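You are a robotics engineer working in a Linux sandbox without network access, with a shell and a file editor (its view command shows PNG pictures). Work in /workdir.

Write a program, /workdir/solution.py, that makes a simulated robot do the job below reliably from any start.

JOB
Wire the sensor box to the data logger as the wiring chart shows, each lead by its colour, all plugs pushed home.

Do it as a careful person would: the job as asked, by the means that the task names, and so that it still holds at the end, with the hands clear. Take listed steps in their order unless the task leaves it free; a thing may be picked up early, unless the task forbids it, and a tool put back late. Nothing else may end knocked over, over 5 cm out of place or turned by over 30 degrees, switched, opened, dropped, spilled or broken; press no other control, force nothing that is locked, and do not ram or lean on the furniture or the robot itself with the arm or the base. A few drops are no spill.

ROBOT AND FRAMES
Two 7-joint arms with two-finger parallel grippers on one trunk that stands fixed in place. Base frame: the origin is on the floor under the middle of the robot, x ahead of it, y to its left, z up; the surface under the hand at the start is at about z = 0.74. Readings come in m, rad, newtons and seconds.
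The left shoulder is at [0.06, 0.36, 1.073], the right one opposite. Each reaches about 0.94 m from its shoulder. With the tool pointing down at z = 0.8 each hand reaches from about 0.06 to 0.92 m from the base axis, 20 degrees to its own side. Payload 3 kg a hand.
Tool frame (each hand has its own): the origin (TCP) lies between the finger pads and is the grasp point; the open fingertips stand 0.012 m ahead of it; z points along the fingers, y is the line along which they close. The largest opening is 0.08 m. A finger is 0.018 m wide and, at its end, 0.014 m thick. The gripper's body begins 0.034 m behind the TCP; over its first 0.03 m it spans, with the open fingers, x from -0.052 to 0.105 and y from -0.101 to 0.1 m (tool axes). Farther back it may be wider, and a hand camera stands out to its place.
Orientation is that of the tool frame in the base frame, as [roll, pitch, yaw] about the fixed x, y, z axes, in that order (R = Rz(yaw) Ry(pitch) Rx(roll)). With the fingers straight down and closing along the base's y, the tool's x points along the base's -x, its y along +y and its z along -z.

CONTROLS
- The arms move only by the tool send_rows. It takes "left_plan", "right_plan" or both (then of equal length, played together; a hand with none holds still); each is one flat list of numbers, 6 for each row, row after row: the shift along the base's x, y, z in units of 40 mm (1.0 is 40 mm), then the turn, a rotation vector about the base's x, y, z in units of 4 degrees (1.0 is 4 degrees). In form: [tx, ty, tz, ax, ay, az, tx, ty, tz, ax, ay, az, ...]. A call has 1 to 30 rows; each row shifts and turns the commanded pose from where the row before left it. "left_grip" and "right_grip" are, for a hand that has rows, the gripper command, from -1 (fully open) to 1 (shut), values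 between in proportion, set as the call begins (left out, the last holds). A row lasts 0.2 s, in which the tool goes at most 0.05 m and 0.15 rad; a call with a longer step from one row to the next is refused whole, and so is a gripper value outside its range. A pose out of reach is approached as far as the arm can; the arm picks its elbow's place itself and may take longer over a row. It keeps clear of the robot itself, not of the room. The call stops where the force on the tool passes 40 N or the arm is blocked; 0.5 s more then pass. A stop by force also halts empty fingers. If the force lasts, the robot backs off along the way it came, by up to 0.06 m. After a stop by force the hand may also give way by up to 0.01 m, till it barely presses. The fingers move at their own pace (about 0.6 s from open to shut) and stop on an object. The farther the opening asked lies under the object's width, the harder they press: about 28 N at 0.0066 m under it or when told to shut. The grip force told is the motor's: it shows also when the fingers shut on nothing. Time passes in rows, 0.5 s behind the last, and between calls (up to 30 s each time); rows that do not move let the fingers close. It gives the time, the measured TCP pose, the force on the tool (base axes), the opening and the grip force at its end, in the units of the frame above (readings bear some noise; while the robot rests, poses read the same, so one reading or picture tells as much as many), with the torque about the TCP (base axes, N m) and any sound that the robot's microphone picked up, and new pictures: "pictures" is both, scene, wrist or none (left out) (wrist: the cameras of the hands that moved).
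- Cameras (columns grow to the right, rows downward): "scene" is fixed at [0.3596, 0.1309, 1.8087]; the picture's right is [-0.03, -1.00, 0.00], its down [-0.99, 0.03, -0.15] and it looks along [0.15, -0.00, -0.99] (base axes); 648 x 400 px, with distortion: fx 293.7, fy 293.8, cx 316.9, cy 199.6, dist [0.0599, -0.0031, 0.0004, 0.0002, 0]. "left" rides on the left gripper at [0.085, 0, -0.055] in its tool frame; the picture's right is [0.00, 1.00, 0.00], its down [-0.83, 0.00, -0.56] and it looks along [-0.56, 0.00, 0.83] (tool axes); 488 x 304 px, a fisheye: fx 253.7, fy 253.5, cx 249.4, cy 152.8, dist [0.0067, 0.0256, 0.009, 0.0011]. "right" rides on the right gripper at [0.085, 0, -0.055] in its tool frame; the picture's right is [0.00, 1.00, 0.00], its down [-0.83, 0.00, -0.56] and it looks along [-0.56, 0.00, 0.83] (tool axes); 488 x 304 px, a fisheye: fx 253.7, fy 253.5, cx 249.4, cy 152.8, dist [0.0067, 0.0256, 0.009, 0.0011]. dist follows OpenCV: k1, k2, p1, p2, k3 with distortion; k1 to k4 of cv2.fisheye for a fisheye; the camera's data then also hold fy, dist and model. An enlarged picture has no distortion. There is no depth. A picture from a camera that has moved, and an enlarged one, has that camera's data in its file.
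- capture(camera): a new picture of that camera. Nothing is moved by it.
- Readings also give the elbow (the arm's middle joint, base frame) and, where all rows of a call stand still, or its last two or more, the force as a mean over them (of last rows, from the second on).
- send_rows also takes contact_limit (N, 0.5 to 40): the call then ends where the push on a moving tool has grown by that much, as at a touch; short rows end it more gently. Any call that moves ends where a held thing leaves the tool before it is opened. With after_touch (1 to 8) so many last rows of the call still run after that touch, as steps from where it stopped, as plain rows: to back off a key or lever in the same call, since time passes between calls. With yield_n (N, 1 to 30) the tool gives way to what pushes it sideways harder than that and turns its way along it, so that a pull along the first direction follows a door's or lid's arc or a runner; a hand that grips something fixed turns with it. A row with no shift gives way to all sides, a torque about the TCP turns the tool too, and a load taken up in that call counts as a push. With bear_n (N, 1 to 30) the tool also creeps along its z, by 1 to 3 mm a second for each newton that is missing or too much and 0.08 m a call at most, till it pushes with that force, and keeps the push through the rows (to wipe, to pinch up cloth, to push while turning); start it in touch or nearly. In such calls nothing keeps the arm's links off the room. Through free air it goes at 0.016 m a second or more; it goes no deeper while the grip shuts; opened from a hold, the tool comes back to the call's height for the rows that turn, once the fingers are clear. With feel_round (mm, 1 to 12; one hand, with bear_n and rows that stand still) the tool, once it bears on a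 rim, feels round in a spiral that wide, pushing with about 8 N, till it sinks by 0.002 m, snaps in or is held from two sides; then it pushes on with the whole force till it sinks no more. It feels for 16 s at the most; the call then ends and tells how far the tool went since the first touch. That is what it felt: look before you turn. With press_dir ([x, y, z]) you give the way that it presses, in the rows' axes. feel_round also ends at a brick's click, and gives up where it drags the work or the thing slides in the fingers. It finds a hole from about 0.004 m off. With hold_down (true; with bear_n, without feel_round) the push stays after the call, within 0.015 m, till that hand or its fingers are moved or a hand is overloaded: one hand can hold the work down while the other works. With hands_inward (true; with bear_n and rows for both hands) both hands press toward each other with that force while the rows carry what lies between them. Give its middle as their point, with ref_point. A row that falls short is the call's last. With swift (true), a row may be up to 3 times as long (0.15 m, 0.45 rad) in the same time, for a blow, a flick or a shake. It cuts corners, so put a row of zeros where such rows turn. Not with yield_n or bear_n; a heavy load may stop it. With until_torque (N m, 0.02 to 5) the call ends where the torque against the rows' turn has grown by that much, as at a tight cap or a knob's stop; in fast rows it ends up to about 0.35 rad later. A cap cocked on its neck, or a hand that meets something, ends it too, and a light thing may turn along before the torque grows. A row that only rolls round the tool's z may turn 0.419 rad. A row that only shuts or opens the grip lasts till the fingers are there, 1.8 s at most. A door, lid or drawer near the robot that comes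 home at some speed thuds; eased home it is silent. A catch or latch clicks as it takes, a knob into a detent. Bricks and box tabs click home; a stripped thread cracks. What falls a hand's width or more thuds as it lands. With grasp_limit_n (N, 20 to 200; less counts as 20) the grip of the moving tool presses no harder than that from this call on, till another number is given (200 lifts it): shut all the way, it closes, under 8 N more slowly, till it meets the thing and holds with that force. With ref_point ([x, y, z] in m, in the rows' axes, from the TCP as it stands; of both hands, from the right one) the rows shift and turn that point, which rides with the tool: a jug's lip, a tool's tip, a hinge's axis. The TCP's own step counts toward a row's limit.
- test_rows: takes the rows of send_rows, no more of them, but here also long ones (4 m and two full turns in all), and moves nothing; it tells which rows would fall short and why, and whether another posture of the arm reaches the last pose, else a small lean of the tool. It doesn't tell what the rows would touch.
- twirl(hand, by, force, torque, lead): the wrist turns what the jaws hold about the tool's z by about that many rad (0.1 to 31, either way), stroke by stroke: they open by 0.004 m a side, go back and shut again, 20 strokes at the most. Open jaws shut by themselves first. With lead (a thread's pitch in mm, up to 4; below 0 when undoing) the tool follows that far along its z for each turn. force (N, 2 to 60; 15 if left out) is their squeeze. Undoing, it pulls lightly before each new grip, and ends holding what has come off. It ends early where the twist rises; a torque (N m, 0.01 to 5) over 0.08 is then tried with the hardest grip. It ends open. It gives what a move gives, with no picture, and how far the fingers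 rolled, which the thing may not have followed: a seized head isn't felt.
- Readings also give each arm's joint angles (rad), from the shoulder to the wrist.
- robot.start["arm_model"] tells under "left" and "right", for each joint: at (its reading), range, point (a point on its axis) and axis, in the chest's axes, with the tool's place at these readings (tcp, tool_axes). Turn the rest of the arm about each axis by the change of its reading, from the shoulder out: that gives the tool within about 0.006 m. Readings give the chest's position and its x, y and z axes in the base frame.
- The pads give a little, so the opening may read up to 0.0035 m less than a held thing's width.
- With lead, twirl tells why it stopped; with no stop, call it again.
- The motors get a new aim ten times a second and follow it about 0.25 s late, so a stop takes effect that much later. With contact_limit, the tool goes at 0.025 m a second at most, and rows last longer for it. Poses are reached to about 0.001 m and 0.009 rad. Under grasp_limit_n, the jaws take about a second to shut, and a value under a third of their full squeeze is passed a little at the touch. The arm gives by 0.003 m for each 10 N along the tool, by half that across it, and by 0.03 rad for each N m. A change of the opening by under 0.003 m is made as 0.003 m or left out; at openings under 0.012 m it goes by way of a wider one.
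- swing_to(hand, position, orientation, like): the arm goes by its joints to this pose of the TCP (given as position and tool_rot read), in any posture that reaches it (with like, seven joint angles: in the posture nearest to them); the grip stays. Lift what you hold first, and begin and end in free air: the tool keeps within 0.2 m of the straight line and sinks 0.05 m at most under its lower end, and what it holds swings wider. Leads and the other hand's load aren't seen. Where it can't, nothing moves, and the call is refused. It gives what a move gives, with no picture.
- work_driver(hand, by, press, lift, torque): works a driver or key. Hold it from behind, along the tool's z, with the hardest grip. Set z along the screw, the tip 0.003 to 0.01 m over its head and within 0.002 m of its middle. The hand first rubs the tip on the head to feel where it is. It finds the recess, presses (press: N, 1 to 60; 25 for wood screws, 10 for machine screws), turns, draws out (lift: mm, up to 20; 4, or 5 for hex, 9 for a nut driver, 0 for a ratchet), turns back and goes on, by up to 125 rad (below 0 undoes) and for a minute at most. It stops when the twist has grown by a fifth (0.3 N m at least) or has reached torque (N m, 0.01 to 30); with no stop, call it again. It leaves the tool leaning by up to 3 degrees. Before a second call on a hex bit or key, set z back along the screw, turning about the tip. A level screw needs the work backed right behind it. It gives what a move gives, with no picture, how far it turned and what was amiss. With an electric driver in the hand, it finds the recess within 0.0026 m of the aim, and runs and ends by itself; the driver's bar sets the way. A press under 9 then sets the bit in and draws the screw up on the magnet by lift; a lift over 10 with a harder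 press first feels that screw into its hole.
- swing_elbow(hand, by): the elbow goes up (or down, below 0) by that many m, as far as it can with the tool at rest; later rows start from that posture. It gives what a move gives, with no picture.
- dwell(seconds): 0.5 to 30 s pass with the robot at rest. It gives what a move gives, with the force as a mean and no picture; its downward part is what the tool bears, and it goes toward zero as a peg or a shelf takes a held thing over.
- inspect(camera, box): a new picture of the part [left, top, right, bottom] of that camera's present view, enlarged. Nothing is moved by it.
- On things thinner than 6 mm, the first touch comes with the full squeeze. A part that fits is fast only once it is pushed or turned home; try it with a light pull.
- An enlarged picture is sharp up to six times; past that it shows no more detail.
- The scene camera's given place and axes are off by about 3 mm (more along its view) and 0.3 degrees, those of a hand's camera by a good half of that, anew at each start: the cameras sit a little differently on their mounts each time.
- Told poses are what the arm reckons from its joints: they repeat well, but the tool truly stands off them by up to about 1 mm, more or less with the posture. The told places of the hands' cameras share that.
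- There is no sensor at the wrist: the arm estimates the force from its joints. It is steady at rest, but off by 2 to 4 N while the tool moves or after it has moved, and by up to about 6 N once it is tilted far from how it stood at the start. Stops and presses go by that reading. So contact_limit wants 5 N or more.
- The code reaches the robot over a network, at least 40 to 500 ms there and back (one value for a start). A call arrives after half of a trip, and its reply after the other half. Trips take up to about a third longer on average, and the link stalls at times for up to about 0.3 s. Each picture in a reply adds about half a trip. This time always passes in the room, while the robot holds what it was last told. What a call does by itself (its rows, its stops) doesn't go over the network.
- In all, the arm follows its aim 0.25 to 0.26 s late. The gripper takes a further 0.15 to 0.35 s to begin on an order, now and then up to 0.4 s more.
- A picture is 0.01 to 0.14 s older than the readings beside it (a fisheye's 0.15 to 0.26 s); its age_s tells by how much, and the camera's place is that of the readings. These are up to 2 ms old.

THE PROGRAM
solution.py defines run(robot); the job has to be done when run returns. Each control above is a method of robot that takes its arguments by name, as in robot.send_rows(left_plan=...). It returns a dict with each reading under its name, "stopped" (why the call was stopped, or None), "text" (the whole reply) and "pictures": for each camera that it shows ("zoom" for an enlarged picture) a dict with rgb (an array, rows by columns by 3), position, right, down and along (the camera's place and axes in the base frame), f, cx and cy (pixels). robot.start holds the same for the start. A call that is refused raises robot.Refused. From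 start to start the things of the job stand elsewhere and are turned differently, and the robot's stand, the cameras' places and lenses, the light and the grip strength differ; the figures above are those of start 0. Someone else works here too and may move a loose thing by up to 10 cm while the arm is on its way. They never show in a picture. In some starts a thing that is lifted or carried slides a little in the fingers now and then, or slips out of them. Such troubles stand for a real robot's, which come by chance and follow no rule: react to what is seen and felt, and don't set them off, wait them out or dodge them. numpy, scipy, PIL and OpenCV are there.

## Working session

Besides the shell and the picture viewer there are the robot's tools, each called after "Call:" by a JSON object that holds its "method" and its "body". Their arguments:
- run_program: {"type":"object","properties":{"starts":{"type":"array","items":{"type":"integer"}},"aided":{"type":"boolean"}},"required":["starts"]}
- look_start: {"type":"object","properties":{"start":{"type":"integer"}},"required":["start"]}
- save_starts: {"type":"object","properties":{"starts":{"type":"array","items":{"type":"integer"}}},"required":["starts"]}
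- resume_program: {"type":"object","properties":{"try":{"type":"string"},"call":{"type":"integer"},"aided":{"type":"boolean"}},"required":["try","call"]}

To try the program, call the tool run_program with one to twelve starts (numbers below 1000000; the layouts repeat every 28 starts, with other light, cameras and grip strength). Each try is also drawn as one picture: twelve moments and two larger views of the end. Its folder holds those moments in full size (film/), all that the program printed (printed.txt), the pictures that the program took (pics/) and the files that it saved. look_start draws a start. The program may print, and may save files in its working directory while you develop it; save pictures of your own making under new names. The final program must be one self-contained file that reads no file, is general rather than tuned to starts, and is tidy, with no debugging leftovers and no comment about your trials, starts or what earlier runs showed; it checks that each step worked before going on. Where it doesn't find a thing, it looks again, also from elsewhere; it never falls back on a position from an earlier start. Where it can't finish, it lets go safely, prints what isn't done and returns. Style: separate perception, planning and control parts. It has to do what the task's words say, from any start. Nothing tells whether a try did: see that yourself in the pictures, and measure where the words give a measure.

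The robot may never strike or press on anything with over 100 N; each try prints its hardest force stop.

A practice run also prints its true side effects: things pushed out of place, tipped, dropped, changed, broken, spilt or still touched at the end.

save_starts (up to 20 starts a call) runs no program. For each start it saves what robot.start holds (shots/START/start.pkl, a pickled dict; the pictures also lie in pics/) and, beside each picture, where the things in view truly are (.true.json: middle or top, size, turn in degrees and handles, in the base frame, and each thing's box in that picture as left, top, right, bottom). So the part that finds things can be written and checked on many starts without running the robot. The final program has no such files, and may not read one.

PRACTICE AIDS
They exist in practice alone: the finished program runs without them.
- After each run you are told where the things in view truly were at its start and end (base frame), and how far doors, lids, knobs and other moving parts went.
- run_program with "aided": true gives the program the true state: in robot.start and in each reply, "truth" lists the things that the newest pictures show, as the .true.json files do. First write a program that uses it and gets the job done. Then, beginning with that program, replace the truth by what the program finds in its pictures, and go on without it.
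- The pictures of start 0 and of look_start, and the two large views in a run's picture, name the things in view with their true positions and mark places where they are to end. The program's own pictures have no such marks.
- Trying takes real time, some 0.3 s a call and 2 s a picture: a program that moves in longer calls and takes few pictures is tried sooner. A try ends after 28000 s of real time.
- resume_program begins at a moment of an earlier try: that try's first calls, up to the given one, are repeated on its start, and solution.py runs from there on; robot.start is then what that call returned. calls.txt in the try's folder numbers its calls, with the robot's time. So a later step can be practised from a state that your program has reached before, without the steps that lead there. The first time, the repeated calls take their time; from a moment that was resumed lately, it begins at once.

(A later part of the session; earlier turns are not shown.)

View /workdir/runs/002_start1/pics/000_scene.png

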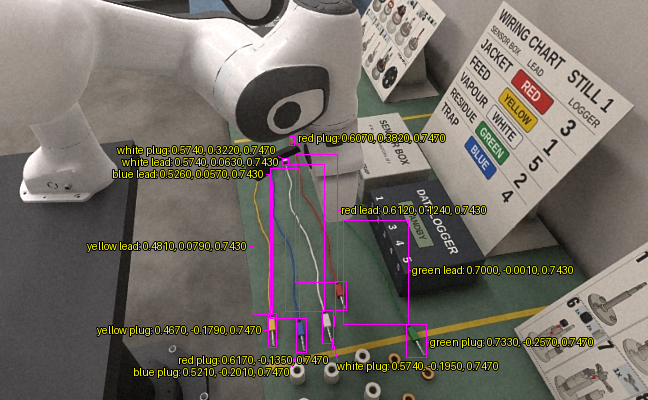

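View /workdir/v/sheet0.png

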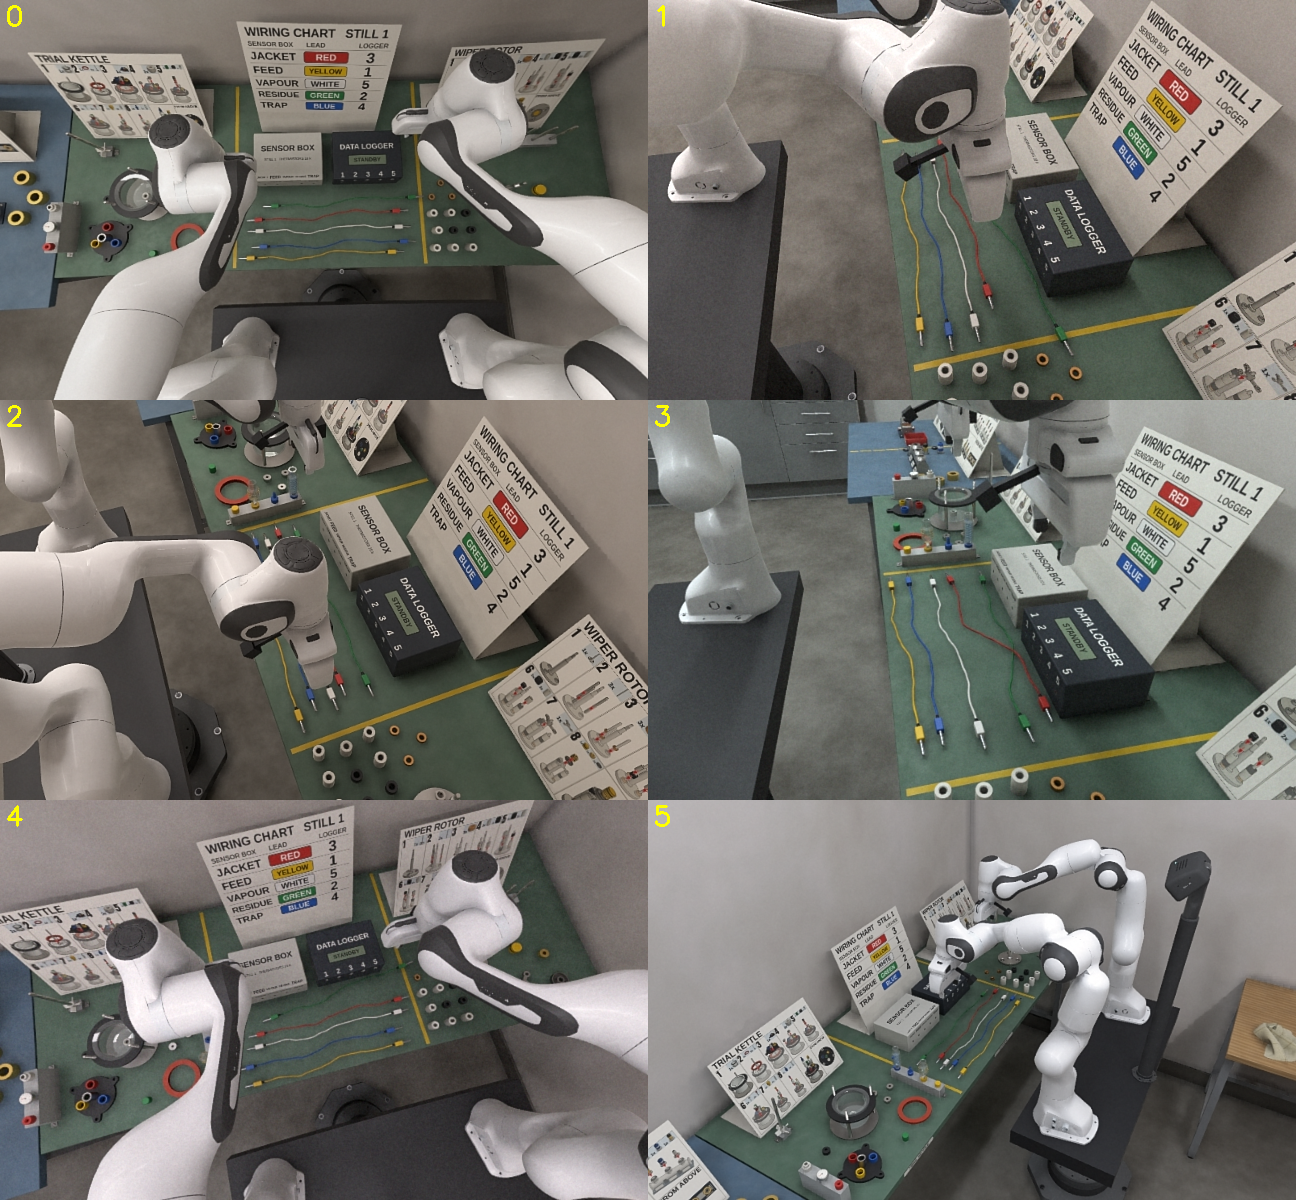

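View /workdir/v/sheet6.png

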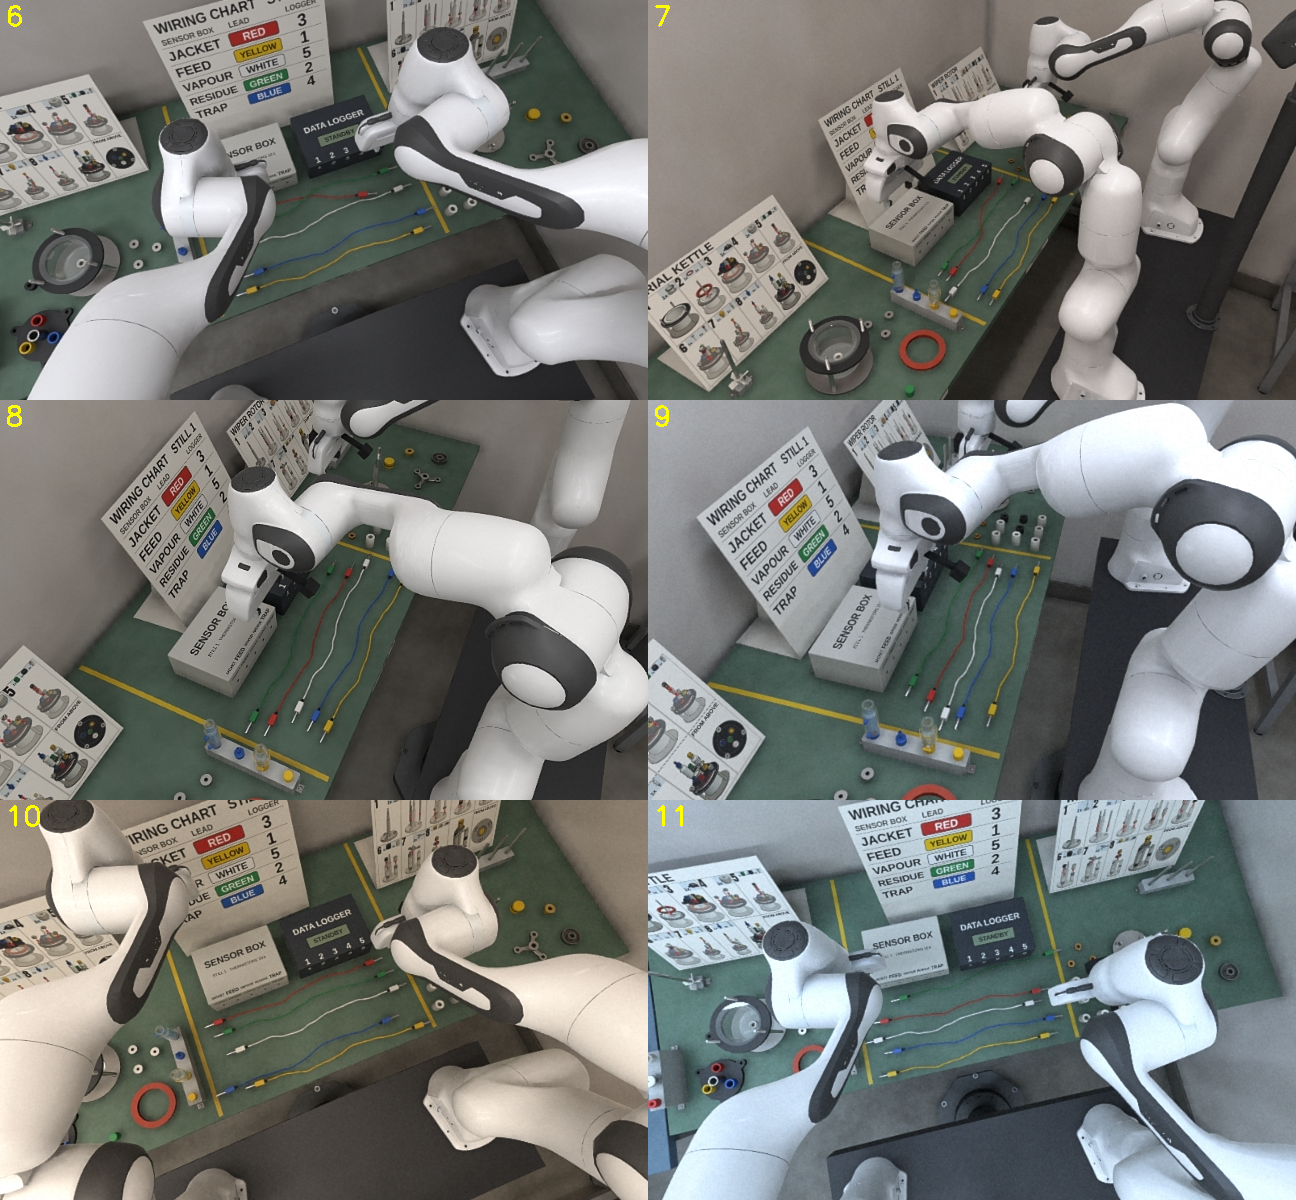

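View /workdir/v/sheet12.png

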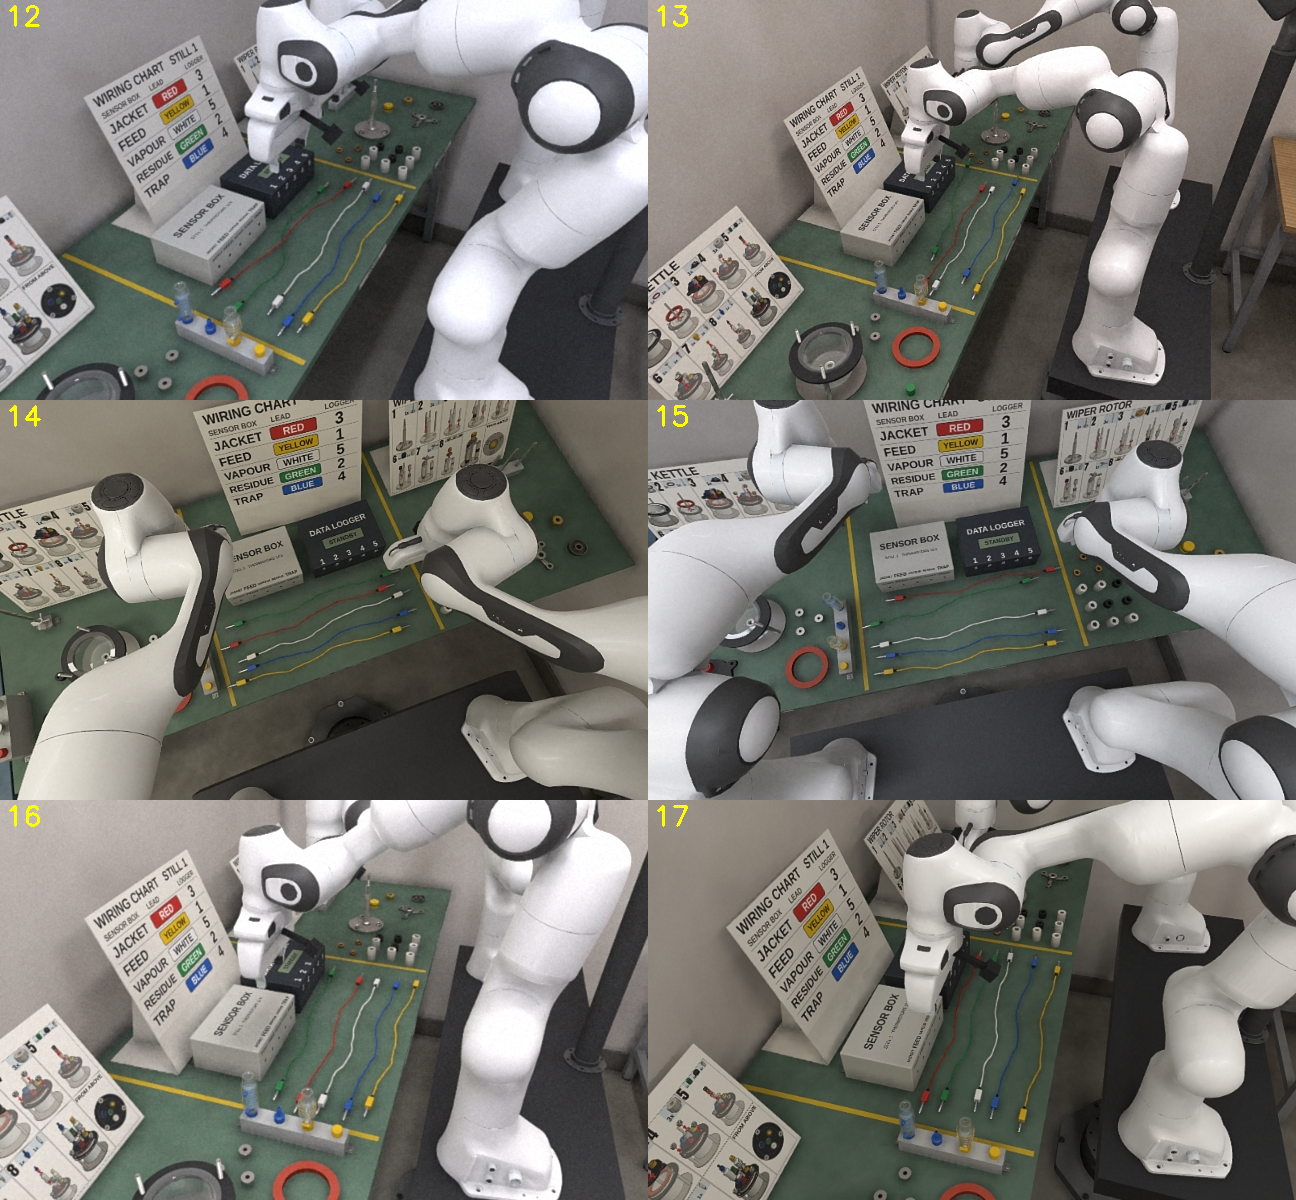

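View /workdir/v/sheet18.png

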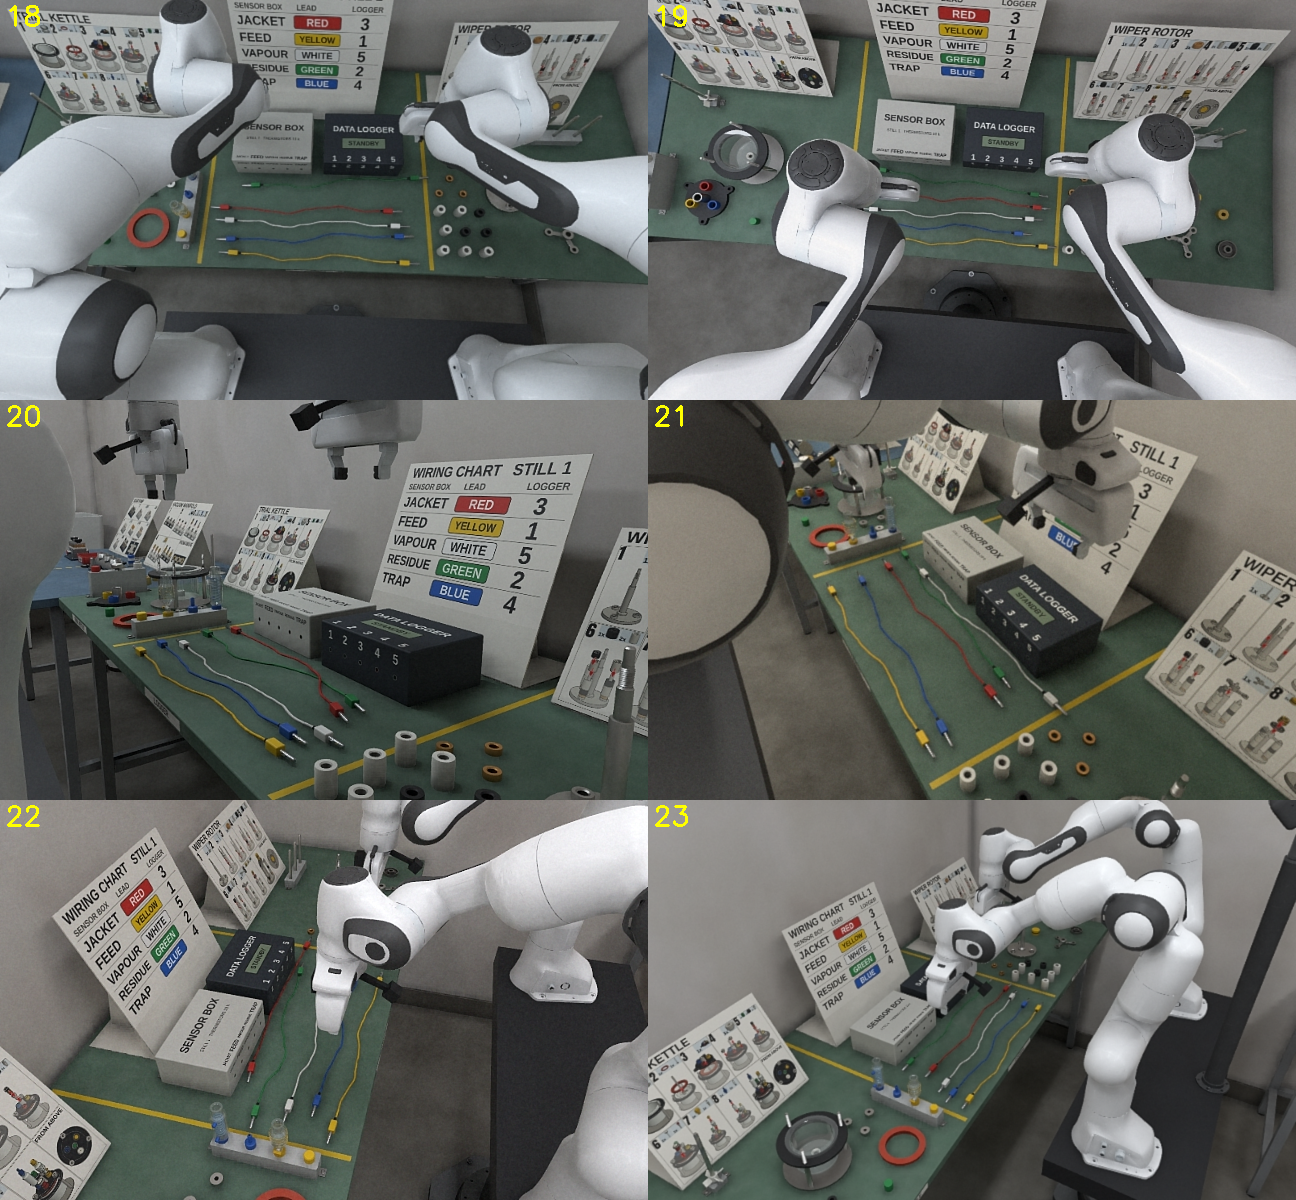

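View /workdir/v/sheet24.png

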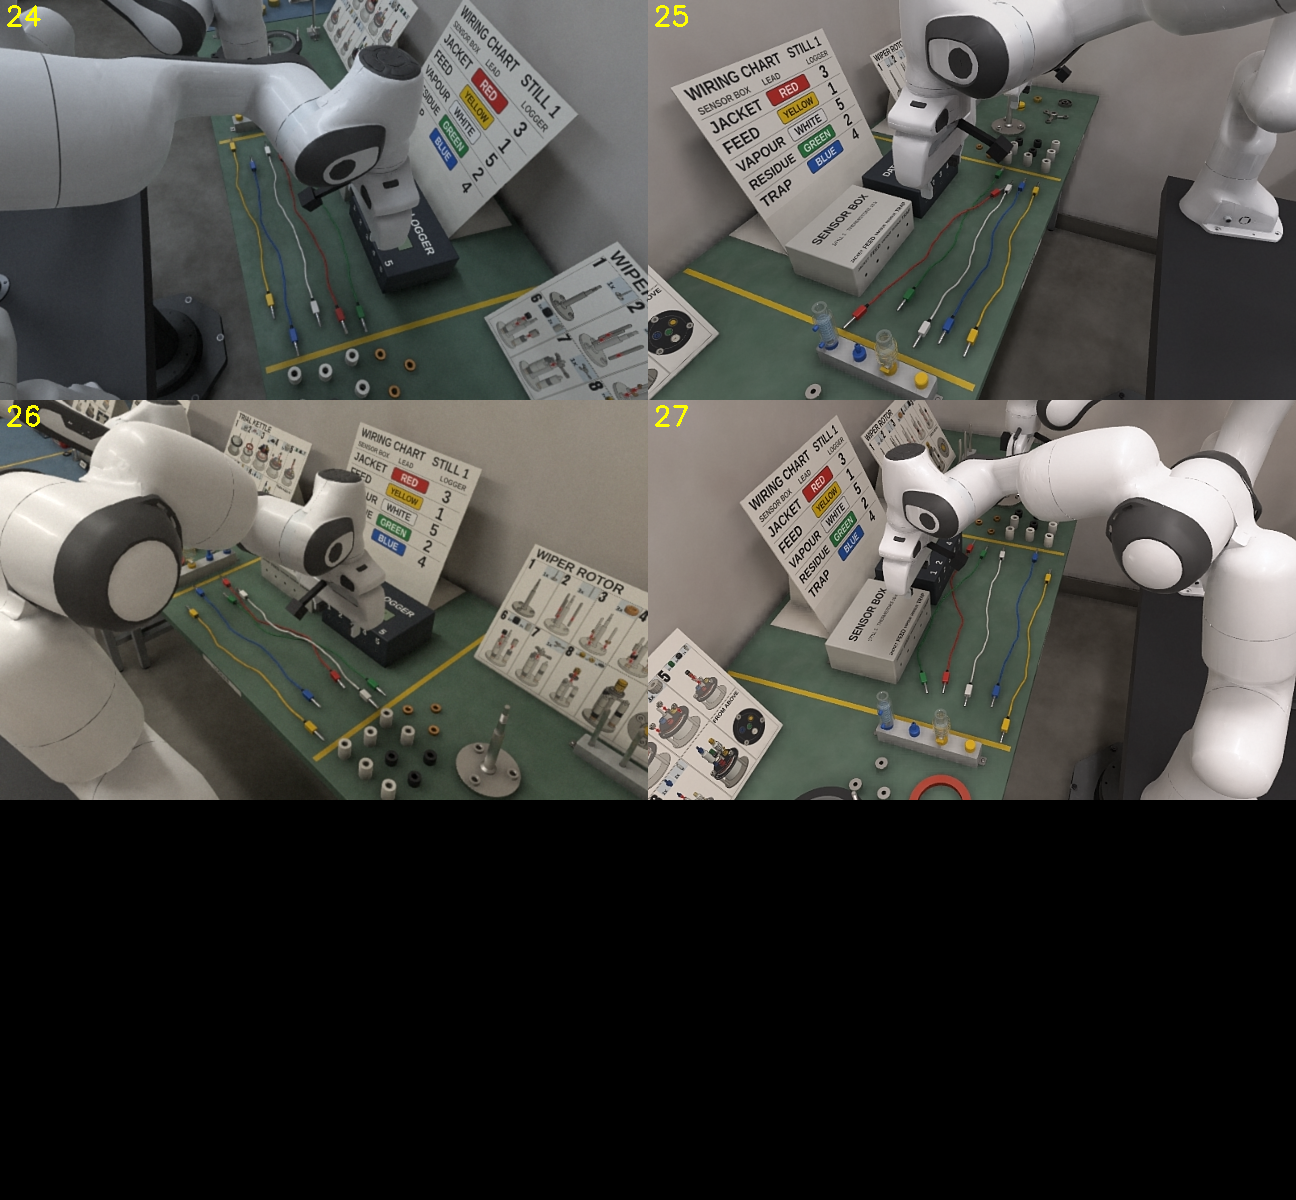

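```bash
cd /workdir; python3 - <<'E'
import json,glob,collections
names=collections.Counter()
for i in range(28):
    T={}
    for c in ('scene','left','right'):
        for t in json.load(open(f'shots/{i}/pics/000_{c}.true.json'))['things']:
            T[(t['name'],tuple(t['centre']))]=t
    print('--',i)
    s=''
    for (n,c),t in sorted(T.items()):
        names[n]+=1
        if 'plug' in n: s+=f"{n[0]}({c[0]:.3f},{c[1]:.3f},{c[2]:.3f},{t['yaw']:.0f}) "
        elif 'lead' not in n: s+=f"[{n} {c} {t.get('yaw')}] "
    print(s)
print(names)
E
```

```text
-- 0
b(0.366,0.333,0.747,-82) b(0.374,-0.184,0.747,-83) [coil condenser (0.55, 0.473, 0.819) -180.0] g(0.510,0.293,0.747,-74) g(0.532,-0.224,0.747,-80) r(0.461,0.352,0.747,-91) r(0.483,-0.165,0.747,-84) w(0.421,0.347,0.747,-70) w(0.425,-0.170,0.747,-86) y(0.328,0.377,0.747,-90) y(0.338,-0.140,0.747,-85) 
-- 1
b(0.521,-0.201,0.747,-86) b(0.532,0.316,0.747,-84) [coil condenser (0.7, 0.473, 0.819) -180.0] g(0.667,0.256,0.747,-69) g(0.733,-0.257,0.747,-75) r(0.607,0.382,0.747,-92) r(0.617,-0.135,0.747,-85) w(0.574,-0.195,0.747,-87) w(0.574,0.322,0.747,-70) y(0.467,-0.179,0.747,-89) y(0.496,0.337,0.747,-95) 
-- 2
b(0.480,-0.297,0.747,-86) b(0.495,0.220,0.747,-85) g(0.617,0.208,0.747,-76) g(0.619,-0.309,0.747,-82) [long roller (0.449, -0.427, 0.758) -90.0] r(0.559,-0.285,0.747,-87) r(0.567,0.232,0.747,-94) w(0.527,-0.312,0.747,-87) w(0.527,0.205,0.747,-71) y(0.437,-0.337,0.747,-87) y(0.450,0.180,0.747,-93) 
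-- 3
b(0.460,0.371,0.747,-82) b(0.465,-0.146,0.747,-84) [coil condenser (0.65, 0.473, 0.819) -180.0] g(0.617,-0.172,0.747,-107) g(0.660,0.338,0.747,-87) r(0.571,0.353,0.747,-82) r(0.667,-0.137,0.747,-139) w(0.523,0.348,0.747,-69) w(0.533,-0.169,0.747,-86) y(0.412,0.359,0.747,-90) y(0.428,-0.158,0.747,-84) 
-- 4
b(0.421,-0.144,0.747,-84) b(0.421,0.373,0.747,-83) [coil condenser (0.6, 0.472, 0.819) 180.0] g(0.566,0.257,0.747,-69) g(0.636,-0.255,0.747,-75) r(0.520,-0.201,0.747,-86) r(0.521,0.316,0.747,-93) w(0.477,-0.187,0.747,-87) w(0.481,0.330,0.747,-71) y(0.362,0.360,0.747,-91) y(0.371,-0.157,0.747,-85) 
-- 5
b(0.477,-0.197,0.747,-86) b(0.491,0.319,0.747,-84) [dropping funnel (0.53, 0.469, 0.808) 180.0] g(0.608,-0.158,0.747,-83) g(0.615,0.359,0.747,-78) r(0.557,0.311,0.747,-91) r(0.570,-0.206,0.747,-85) w(0.514,-0.183,0.747,-88) w(0.523,0.334,0.747,-71) y(0.440,0.342,0.747,-91) y(0.443,-0.175,0.747,-86) 
-- 6
b(0.373,0.207,0.747,-83) b(0.376,-0.310,0.747,-84) [coil condenser (0.55, 0.373, 0.819) -180.0] g(0.520,0.252,0.747,-50) g(0.532,-0.259,0.747,-84) r(0.482,-0.169,0.747,-79) r(0.603,0.333,0.747,-98) w(0.450,0.241,0.747,-67) w(0.465,-0.276,0.747,-86) y(0.328,-0.277,0.747,-86) y(0.332,0.240,0.747,-92) 
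-- 7
b(0.404,0.233,0.747,-80) b(0.427,-0.284,0.747,-82) [coil condenser (0.6, 0.372, 0.819) 180.0] g(0.552,0.211,0.747,2) g(0.558,-0.307,0.747,-82) r(0.518,0.216,0.747,-77) r(0.609,-0.285,0.747,-61) w(0.469,-0.233,0.747,-88) w(0.480,0.284,0.747,-71) y(0.364,0.232,0.747,-89) y(0.388,-0.284,0.747,-83) 
-- 8
b(0.418,-0.202,0.747,-86) b(0.433,0.314,0.747,-85) g(0.563,0.378,0.747,-74) g(0.585,-0.139,0.747,-80) r(0.520,0.366,0.747,-92) r(0.532,-0.151,0.747,-85) [thrust ring (0.58, -0.285, 0.744) -90.0] w(0.477,0.310,0.747,-68) w(0.499,-0.206,0.747,-84) y(0.378,-0.191,0.747,-88) y(0.394,0.326,0.747,-93) 
-- 9
b(0.385,-0.255,0.747,-86) b(0.399,0.262,0.747,-85) [coil condenser (0.55, 0.373, 0.819) -180.0] g(0.500,-0.306,0.747,-86) g(0.529,0.210,0.747,-80) r(0.459,-0.280,0.747,-88) r(0.476,0.237,0.747,-95) w(0.427,-0.243,0.747,-87) w(0.431,0.274,0.747,-71) y(0.324,-0.281,0.747,-87) y(0.334,0.236,0.747,-93) 
-- 10
b(0.302,0.238,0.747,-81) b(0.317,-0.279,0.747,-83) g(0.453,-0.325,0.747,-84) g(0.463,0.191,0.747,-78) [long roller (0.419, -0.427, 0.758) -90.0] r(0.501,0.209,0.747,-93) r(0.503,-0.308,0.747,-86) w(0.399,-0.343,0.747,-87) w(0.400,0.174,0.747,-70) y(0.266,-0.362,0.747,-88) y(0.288,0.155,0.747,-94) 
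-- 11
b(0.424,-0.284,0.747,-85) b(0.428,0.233,0.747,-83) [coil condenser (0.6, 0.373, 0.819) -180.0] g(0.589,0.182,0.747,-72) g(0.632,-0.334,0.747,-78) r(0.518,-0.262,0.747,-87) r(0.529,0.255,0.747,-94) w(0.474,0.285,0.747,-69) w(0.484,-0.232,0.747,-86) y(0.362,0.262,0.747,-90) y(0.373,-0.254,0.747,-85) 
-- 12
b(0.424,0.365,0.747,-83) b(0.425,-0.152,0.747,-84) g(0.545,0.385,0.747,-80) g(0.582,-0.114,0.747,-86) [long roller (0.519, -0.277, 0.758) -90.0] r(0.522,-0.171,0.747,-55) r(0.612,0.338,0.747,174) w(0.474,-0.190,0.747,-87) w(0.474,0.327,0.747,-70) y(0.367,-0.178,0.747,-89) y(0.391,0.339,0.747,-94) 
-- 13
b(0.466,-0.258,0.747,-84) b(0.466,0.259,0.747,-83) g(0.591,0.200,0.747,-68) g(0.671,-0.311,0.747,-74) [long roller (0.569, -0.327, 0.758) -90.0] r(0.564,0.338,0.747,-93) r(0.565,-0.179,0.747,-86) w(0.530,-0.185,0.747,-87) w(0.533,0.332,0.747,-71) y(0.417,0.304,0.747,-91) y(0.423,-0.213,0.747,-85) 
-- 14
b(0.432,-0.262,0.747,-85) b(0.432,0.255,0.747,-83) [coil condenser (0.6, 0.373, 0.819) -180.0] g(0.570,-0.262,0.747,-83) g(0.575,0.255,0.747,-77) r(0.515,0.286,0.747,-91) r(0.530,-0.231,0.747,-84) w(0.463,0.247,0.747,-67) w(0.494,-0.269,0.747,-83) y(0.391,-0.221,0.747,-87) y(0.401,0.296,0.747,-93) 
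-- 15
b(0.307,-0.314,0.747,-87) b(0.331,0.203,0.747,-86) g(0.435,0.237,0.747,-71) g(0.485,-0.277,0.747,-77) [long roller (0.419, -0.427, 0.758) -90.0] r(0.504,0.154,0.747,-93) r(0.507,-0.363,0.747,-86) w(0.367,0.217,0.747,-69) w(0.373,-0.300,0.747,-86) y(0.272,-0.302,0.747,-87) y(0.284,0.215,0.747,-93) 
-- 16
b(0.314,-0.195,0.747,-85) b(0.324,0.322,0.747,-84) [coil condenser (0.5, 0.423, 0.819) -180.0] g(0.486,0.313,0.747,-74) g(0.509,-0.204,0.747,-80) r(0.420,-0.185,0.747,-87) r(0.429,0.332,0.747,-94) w(0.370,-0.192,0.747,-88) w(0.383,0.324,0.747,-72) y(0.260,-0.216,0.747,-89) y(0.284,0.301,0.747,-94) 
-- 17
b(0.394,-0.128,0.747,-85) b(0.399,0.389,0.747,-83) [coil condenser (0.55, 0.522, 0.819) 180.0] g(0.509,-0.117,0.747,-83) g(0.513,0.400,0.747,-77) r(0.555,-0.103,0.747,-86) r(0.555,0.414,0.747,-93) w(0.440,0.379,0.747,-67) w(0.468,-0.137,0.747,-84) y(0.326,-0.112,0.747,-87) y(0.334,0.405,0.747,-92) 
-- 18
b(0.367,0.350,0.747,-80) b(0.390,-0.167,0.747,-82) [coil condenser (0.55, 0.473, 0.819) -180.0] g(0.540,0.292,0.747,-72) g(0.579,-0.223,0.747,-78) r(0.465,0.380,0.747,-93) r(0.467,-0.137,0.747,-86) w(0.421,-0.157,0.747,-87) w(0.426,0.360,0.747,-71) y(0.312,-0.178,0.747,-88) y(0.328,0.339,0.747,-93) 
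-- 19
b(0.435,0.383,0.747,-83) b(0.436,-0.134,0.747,-84) g(0.563,-0.177,0.747,-87) g(0.603,0.339,0.747,-81) [long roller (0.519, -0.277, 0.758) -90.0] r(0.523,-0.187,0.747,-87) r(0.536,0.330,0.747,-94) w(0.472,0.352,0.747,-69) w(0.484,-0.165,0.747,-85) y(0.385,0.304,0.747,-90) y(0.402,-0.213,0.747,-84) 
-- 20
b(0.427,0.370,0.747,-82) b(0.436,-0.147,0.747,-83) [dropping funnel (0.48, 0.469, 0.808) -180.0] g(0.536,0.388,0.747,-80) g(0.569,-0.115,0.747,-78) r(0.529,-0.127,0.747,-154) r(0.600,0.376,0.747,-84) w(0.463,0.337,0.747,-69) w(0.472,-0.180,0.747,-86) y(0.375,0.342,0.747,-89) y(0.400,-0.174,0.747,-83) 
-- 21
b(0.462,-0.174,0.747,-88) b(0.498,0.342,0.747,-87) [dropping funnel (0.53, 0.469, 0.808) -180.0] g(0.626,-0.125,0.747,-84) g(0.645,0.392,0.747,-80) r(0.582,0.363,0.747,-93) r(0.585,-0.154,0.747,-86) w(0.651,0.286,0.747,-68) w(0.677,-0.230,0.747,-84) y(0.416,0.342,0.747,-91) y(0.422,-0.175,0.747,-85) 
-- 22
b(0.542,-0.297,0.747,-85) b(0.547,0.220,0.747,-83) [dropping funnel (0.58, 0.369, 0.808) 180.0] g(0.667,0.281,0.747,-81) g(0.708,-0.229,0.747,-88) r(0.717,0.166,0.747,-172) r(0.721,-0.353,0.747,-5) w(0.602,0.247,0.747,-70) w(0.608,-0.270,0.747,-86) y(0.481,-0.241,0.747,-88) y(0.498,0.275,0.747,-93) 
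-- 23
b(0.470,-0.097,0.747,-85) b(0.474,0.420,0.747,-83) [dropping funnel (0.53, 0.519, 0.808) 180.0] g(0.646,-0.146,0.747,-84) g(0.655,0.371,0.747,-78) r(0.569,-0.156,0.747,-87) r(0.579,0.361,0.747,-94) w(0.513,0.396,0.747,-68) w(0.529,-0.121,0.747,-85) y(0.418,-0.098,0.747,-86) y(0.422,0.419,0.747,-92) 
-- 24
b(0.466,-0.308,0.747,-85) b(0.474,0.209,0.747,-84) [dropping funnel (0.53, 0.369, 0.808) -180.0] g(0.620,-0.301,0.747,-86) g(0.650,0.215,0.747,-80) r(0.560,0.223,0.747,-91) r(0.576,-0.294,0.747,-84) w(0.527,-0.262,0.747,-87) w(0.527,0.255,0.747,-71) y(0.431,0.300,0.747,-91) y(0.434,-0.217,0.747,-86) 
-- 25
b(0.535,0.245,0.747,-83) b(0.538,-0.272,0.747,-84) g(0.618,-0.305,0.747,-80) g(0.643,0.212,0.747,-80) [long roller (0.619, -0.377, 0.758) -90.0] r(0.592,-0.212,0.747,-113) r(0.712,0.288,0.747,-111) w(0.570,-0.246,0.747,-87) w(0.575,0.271,0.747,-70) y(0.483,0.250,0.747,-90) y(0.497,-0.267,0.747,-84) 
-- 26
b(0.489,-0.173,0.747,-86) b(0.502,0.344,0.747,-84) [dropping funnel (0.53, 0.419, 0.808) -180.0] g(0.550,0.255,0.747,-73) g(0.623,-0.244,0.747,-80) r(0.573,-0.169,0.747,-167) r(0.584,0.334,0.747,-87) w(0.586,-0.257,0.747,-16) w(0.589,0.254,0.747,-120) y(0.437,-0.246,0.747,-86) y(0.440,0.271,0.747,-92) 
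-- 27
b(0.460,0.208,0.747,-81) b(0.473,-0.309,0.747,-83) g(0.622,-0.279,0.747,168) g(0.626,0.221,0.747,-75) [long roller (0.569, -0.377, 0.758) -90.0] r(0.580,0.205,0.747,-84) r(0.667,-0.293,0.747,-86) w(0.520,0.225,0.747,-65) w(0.569,-0.290,0.747,-81) y(0.418,0.288,0.747,-91) y(0.420,-0.229,0.747,-86) 
Counter({'blue plug': 56, 'green plug': 56, 'red plug': 56, 'white plug': 56, 'yellow plug': 56, 'blue lead': 28, 'green lead': 28, 'red lead': 28, 'white lead': 28, 'yellow lead': 28, 'coil condenser': 12, 'long roller': 8, 'dropping funnel': 7, 'thrust ring': 1})
```

```bash
cd /workdir; mkdir -p dev; cat > dev/base.py <<'E'
import numpy as np, cv2, pickle
from scipy.spatial.transform import Rotation as Rot

class Camera:
    def __init__(s, p):
        s.rgb = p.get('rgb')
        s.pos = np.array(p['position'], float)
        M = np.array([p['right'], p['down'], p['along']], float)
        u, _, vt = np.linalg.svd(M); s.R = u @ vt
        s.fx = p['f']; s.fy = p.get('fy') or p['f']; s.cx = p['cx']; s.cy = p['cy']
        s.model = p.get('model'); d = p.get('dist'); s.dist = None if d is None else np.array(d, float)
    def project(s, P):
        P = np.asarray(P, float); q = (P - s.pos) @ s.R.T
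        x, y, z = q[..., 0], q[..., 1], q[..., 2]
        if s.model == 'fisheye':
            r = np.hypot(x, y) + 1e-12; t = np.arctan2(r, z); k = s.dist; t2 = t * t
            td = t * (1 + t2 * (k[0] + t2 * (k[1] + t2 * (k[2] + t2 * k[3]))))
            a, b = x / r * td, y / r * td
        else:
            z = np.maximum(z, 1e-6); a, b = x / z, y / z
            if s.dist is not None and len(s.dist):
                k1, k2, p1, p2, k3 = s.dist; r2 = np.minimum(a * a + b * b, 4); g = 1 + r2 * (k1 + r2 * (k2 + r2 * k3))
                a, b = a * g + 2 * p1 * a * b + p2 * (r2 + 2 * a * a), b * g + p1 * (r2 + 2 * b * b) + 2 * p2 * a * b
        return np.stack([a * s.fx + s.cx, b * s.fy + s.cy], -1)
    def ray(s, uv):
        uv = np.asarray(uv, float); a = (uv[..., 0] - s.cx) / s.fx; b = (uv[..., 1] - s.cy) / s.fy
        if s.model == 'fisheye':
            td = np.hypot(a, b) + 1e-12; t = td.copy(); k = s.dist
            for _ in range(12):
                t2 = t * t; t = td / (1 + t2 * (k[0] + t2 * (k[1] + t2 * (k[2] + t2 * k[3]))))
            d = np.stack([a / td * np.sin(t), b / td * np.sin(t), np.cos(t)], -1)
        else:
            if s.dist is not None and len(s.dist):
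                k1, k2, p1, p2, k3 = s.dist; a0, b0 = a, b
                for _ in range(12):
                    r2 = a * a + b * b; g = 1 + r2 * (k1 + r2 * (k2 + r2 * k3))
                    a, b = (a0 - 2 * p1 * a * b - p2 * (r2 + 2 * a * a)) / g, (b0 - p1 * (r2 + 2 * b * b) - 2 * p2 * a * b) / g
            d = np.stack([a, b, np.ones_like(a)], -1); d /= np.linalg.norm(d, axis=-1, keepdims=True)
        return d @ s.R
    def hit(s, uv, z, axis=2):
        d = s.ray(uv); return s.pos + d * ((z - s.pos[axis]) / d[..., axis])[..., None]
    def warp(s, origin, eu, ev, nu, nv):
        U, V = np.meshgrid(np.arange(nu), np.arange(nv))
        P = np.asarray(origin) + U[..., None] * np.asarray(eu) + V[..., None] * np.asarray(ev)
        m = s.project(P).astype(np.float32)
        return cv2.remap(s.rgb, m[..., 0], m[..., 1], cv2.INTER_CUBIC)
E
cat > dev/ortho.py <<'E'
import sys; sys.path.insert(0,'dev')
from base import *
import json
ims=[]
for i in [0,4,6,10,11,14,15,18,19,3,9,25]:
    s=pickle.load(open(f'shots/{i}/start.pkl','rb'))
    c=Camera(s['pictures']['scene'])
    im=c.warp([0.95,0.5,0.82],[0,-.002,0],[-.002,0,0],450,350)[:,:,::-1].copy()
    for x in np.arange(0.3,0.95,0.1): cv2.line(im,(0,int((0.95-x)/.002)),(450,int((0.95-x)/.002)),(255,255,0),1); cv2.putText(im,f'{x:.1f}',(0,int((0.95-x)/.002)),0,0.4,(0,255,255))
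    for y in np.arange(-.3,0.5,0.1): cv2.line(im,(int((0.5-y)/.002),0),(int((0.5-y)/.002),350),(255,255,0),1); cv2.putText(im,f'{y:.1f}',(int((0.5-y)/.002),345),0,0.4,(0,255,255))
    cv2.putText(im,str(i),(25,25),0,0.9,(0,255,255),2)
    ims.append(im)
cv2.imwrite('v/ortho.png',np.vstack([np.hstack(ims[k:k+3]) for k in (0,3,6,9)]))
E
python3 dev/ortho.py
```

```text
(no output)
```

View /workdir/v/ortho.png

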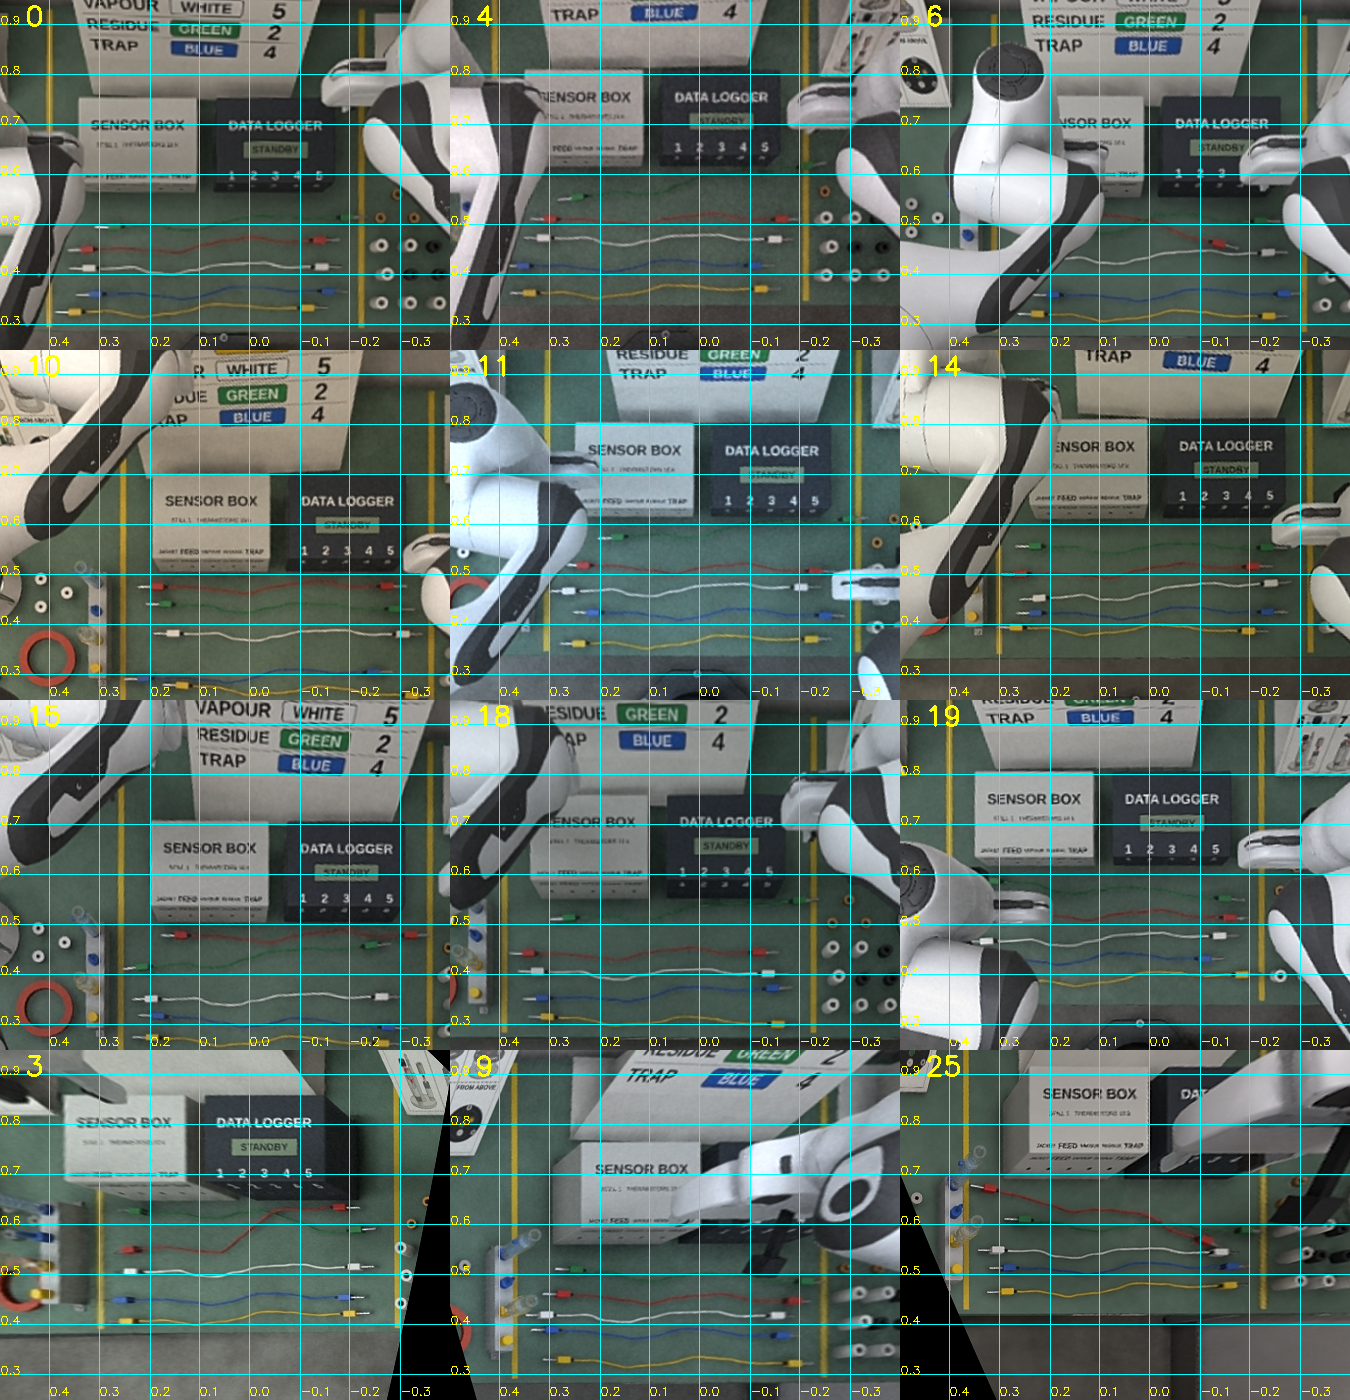

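```bash
cd /workdir; cat > dev/ctl.py <<'E'

DOWN = np.diag([-1., 1., -1.])
def tool(yaw=0., tilt=0.):
    return Rot.from_euler('z', yaw, degrees=True).as_matrix() @ Rot.from_euler('y', -tilt, degrees=True).as_matrix() @ DOWN
class Rig:
    def __init__(s, robot):
        s.robot = robot; s.last = dict(robot.start); s.n = 0; s.log = []
    def pose(s, h):
        return np.array(s.last[h + '_position']), Rot.from_euler('xyz', s.last[h + '_tool_rot']).as_matrix()
    def take(s, r):
        s.last.update(r); return r
    def rows(s, h, p, R, n):
        p0, R0 = s.pose(h); d = np.asarray(p) - p0; w = Rot.from_matrix(R @ R0.T).as_rotvec()
        return list(np.tile(np.r_[d / 0.04, np.degrees(w) / 4] / n, n))
    def need(s, h, p, R, step, turn):
        p0, R0 = s.pose(h)
        return max(1, int(np.ceil(np.linalg.norm(np.asarray(p) - p0) / step)), int(np.ceil(Rot.from_matrix(R @ R0.T).magnitude() / turn)))
    def go(s, step=0.04, turn=0.13, still=0, **kw):
        goals = {h: kw.pop(h) for h in ('left', 'right') if h in kw}
        n = max(s.need(h, *g, step, turn) for h, g in goals.items())
        r = s.take(s.robot.send_rows(**{h + '_plan': [float(v) for v in s.rows(h, *g, n)] + [0.] * 6 * still for h, g in goals.items()}, **kw))
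        for h, g in goals.items():
            p, R = s.pose(h)
            print('go', h, np.round(g[0], 4), 'err', np.round((p - g[0]) * 1e3, 1), np.round(np.degrees(Rot.from_matrix(R @ g[1].T).as_rotvec()), 2), 'F', r[h + '_ft_force'], 'w', r[h + '_gripper_width'], r['stopped'], r['clock'])
        return r
    def shot(s, name, cam, box=None):
        r = s.robot.capture(camera=cam) if box is None else s.robot.inspect(camera=cam, box=[int(b) for b in box])
        p = r['pictures'][cam if box is None else 'zoom']
        pickle.dump((p, {k: v for k, v in s.last.items() if k not in ('pictures',)}), open(f'{name}.pkl', 'wb'))
        cv2.imwrite(f'{name}.png', p['rgb'][:, :, ::-1])
        return Camera(p)
    def zoom(s, name, cam, full, P, half):
        u, v = full.project(P)
        return s.shot(name, cam, [u - half, v - half * .625, u + half, v + half * .625])
E
cat dev/base.py dev/ctl.py > solution.py; cat >> solution.py <<'E'
def run(robot):
    g = Rig(robot)
    print([a for a in dir(robot) if not a.startswith('_')])
    r = g.go(left=([0.50, 0.225, 0.92], tool(0, 25)), right=([0.50, -0.05, 0.92], tool(0, 25)))
    print(r['text'])
    for h, y in (('left', .225), ('right', -.05)):
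        c = g.shot('a_' + h, h)
        g.zoom('az_' + h, h, c, [0.585, y, 0.78], 140)
    r = robot.inspect(camera='left', box=[100, 100, 160, 200]); print(r['text']); print({k: (v if k != 'rgb' else v.shape) for k, v in r['pictures']['zoom'].items()}); print(r.keys())
    g.go(left=([0.53, 0.225, 0.83], tool(0, 25)), right=([0.53, -0.05, 0.83], tool(0, 25)))
    for h, y in (('left', .225), ('right', -.05)):
        c = g.shot('b_' + h, h)
        g.zoom('bz_' + h, h, c, [0.585, y, 0.78], 41)
    g.go(left=([0.46, 0.33, 0.86], tool(0, 0)), right=([0.47, -0.16, 0.86], tool(0, 0)))
    for h, P in (('left', [0.461, 0.352, 0.747]), ('right', [0.483, -0.165, 0.747])):
        c = g.shot('c_' + h, h)
        g.zoom('cz_' + h, h, c, P, 60)
    c = g.shot('s', 'scene')
    g.zoom('sz', 'scene', c, [0.46, 0.33, 0.9], 80)
E
```

```text
(no output)
```

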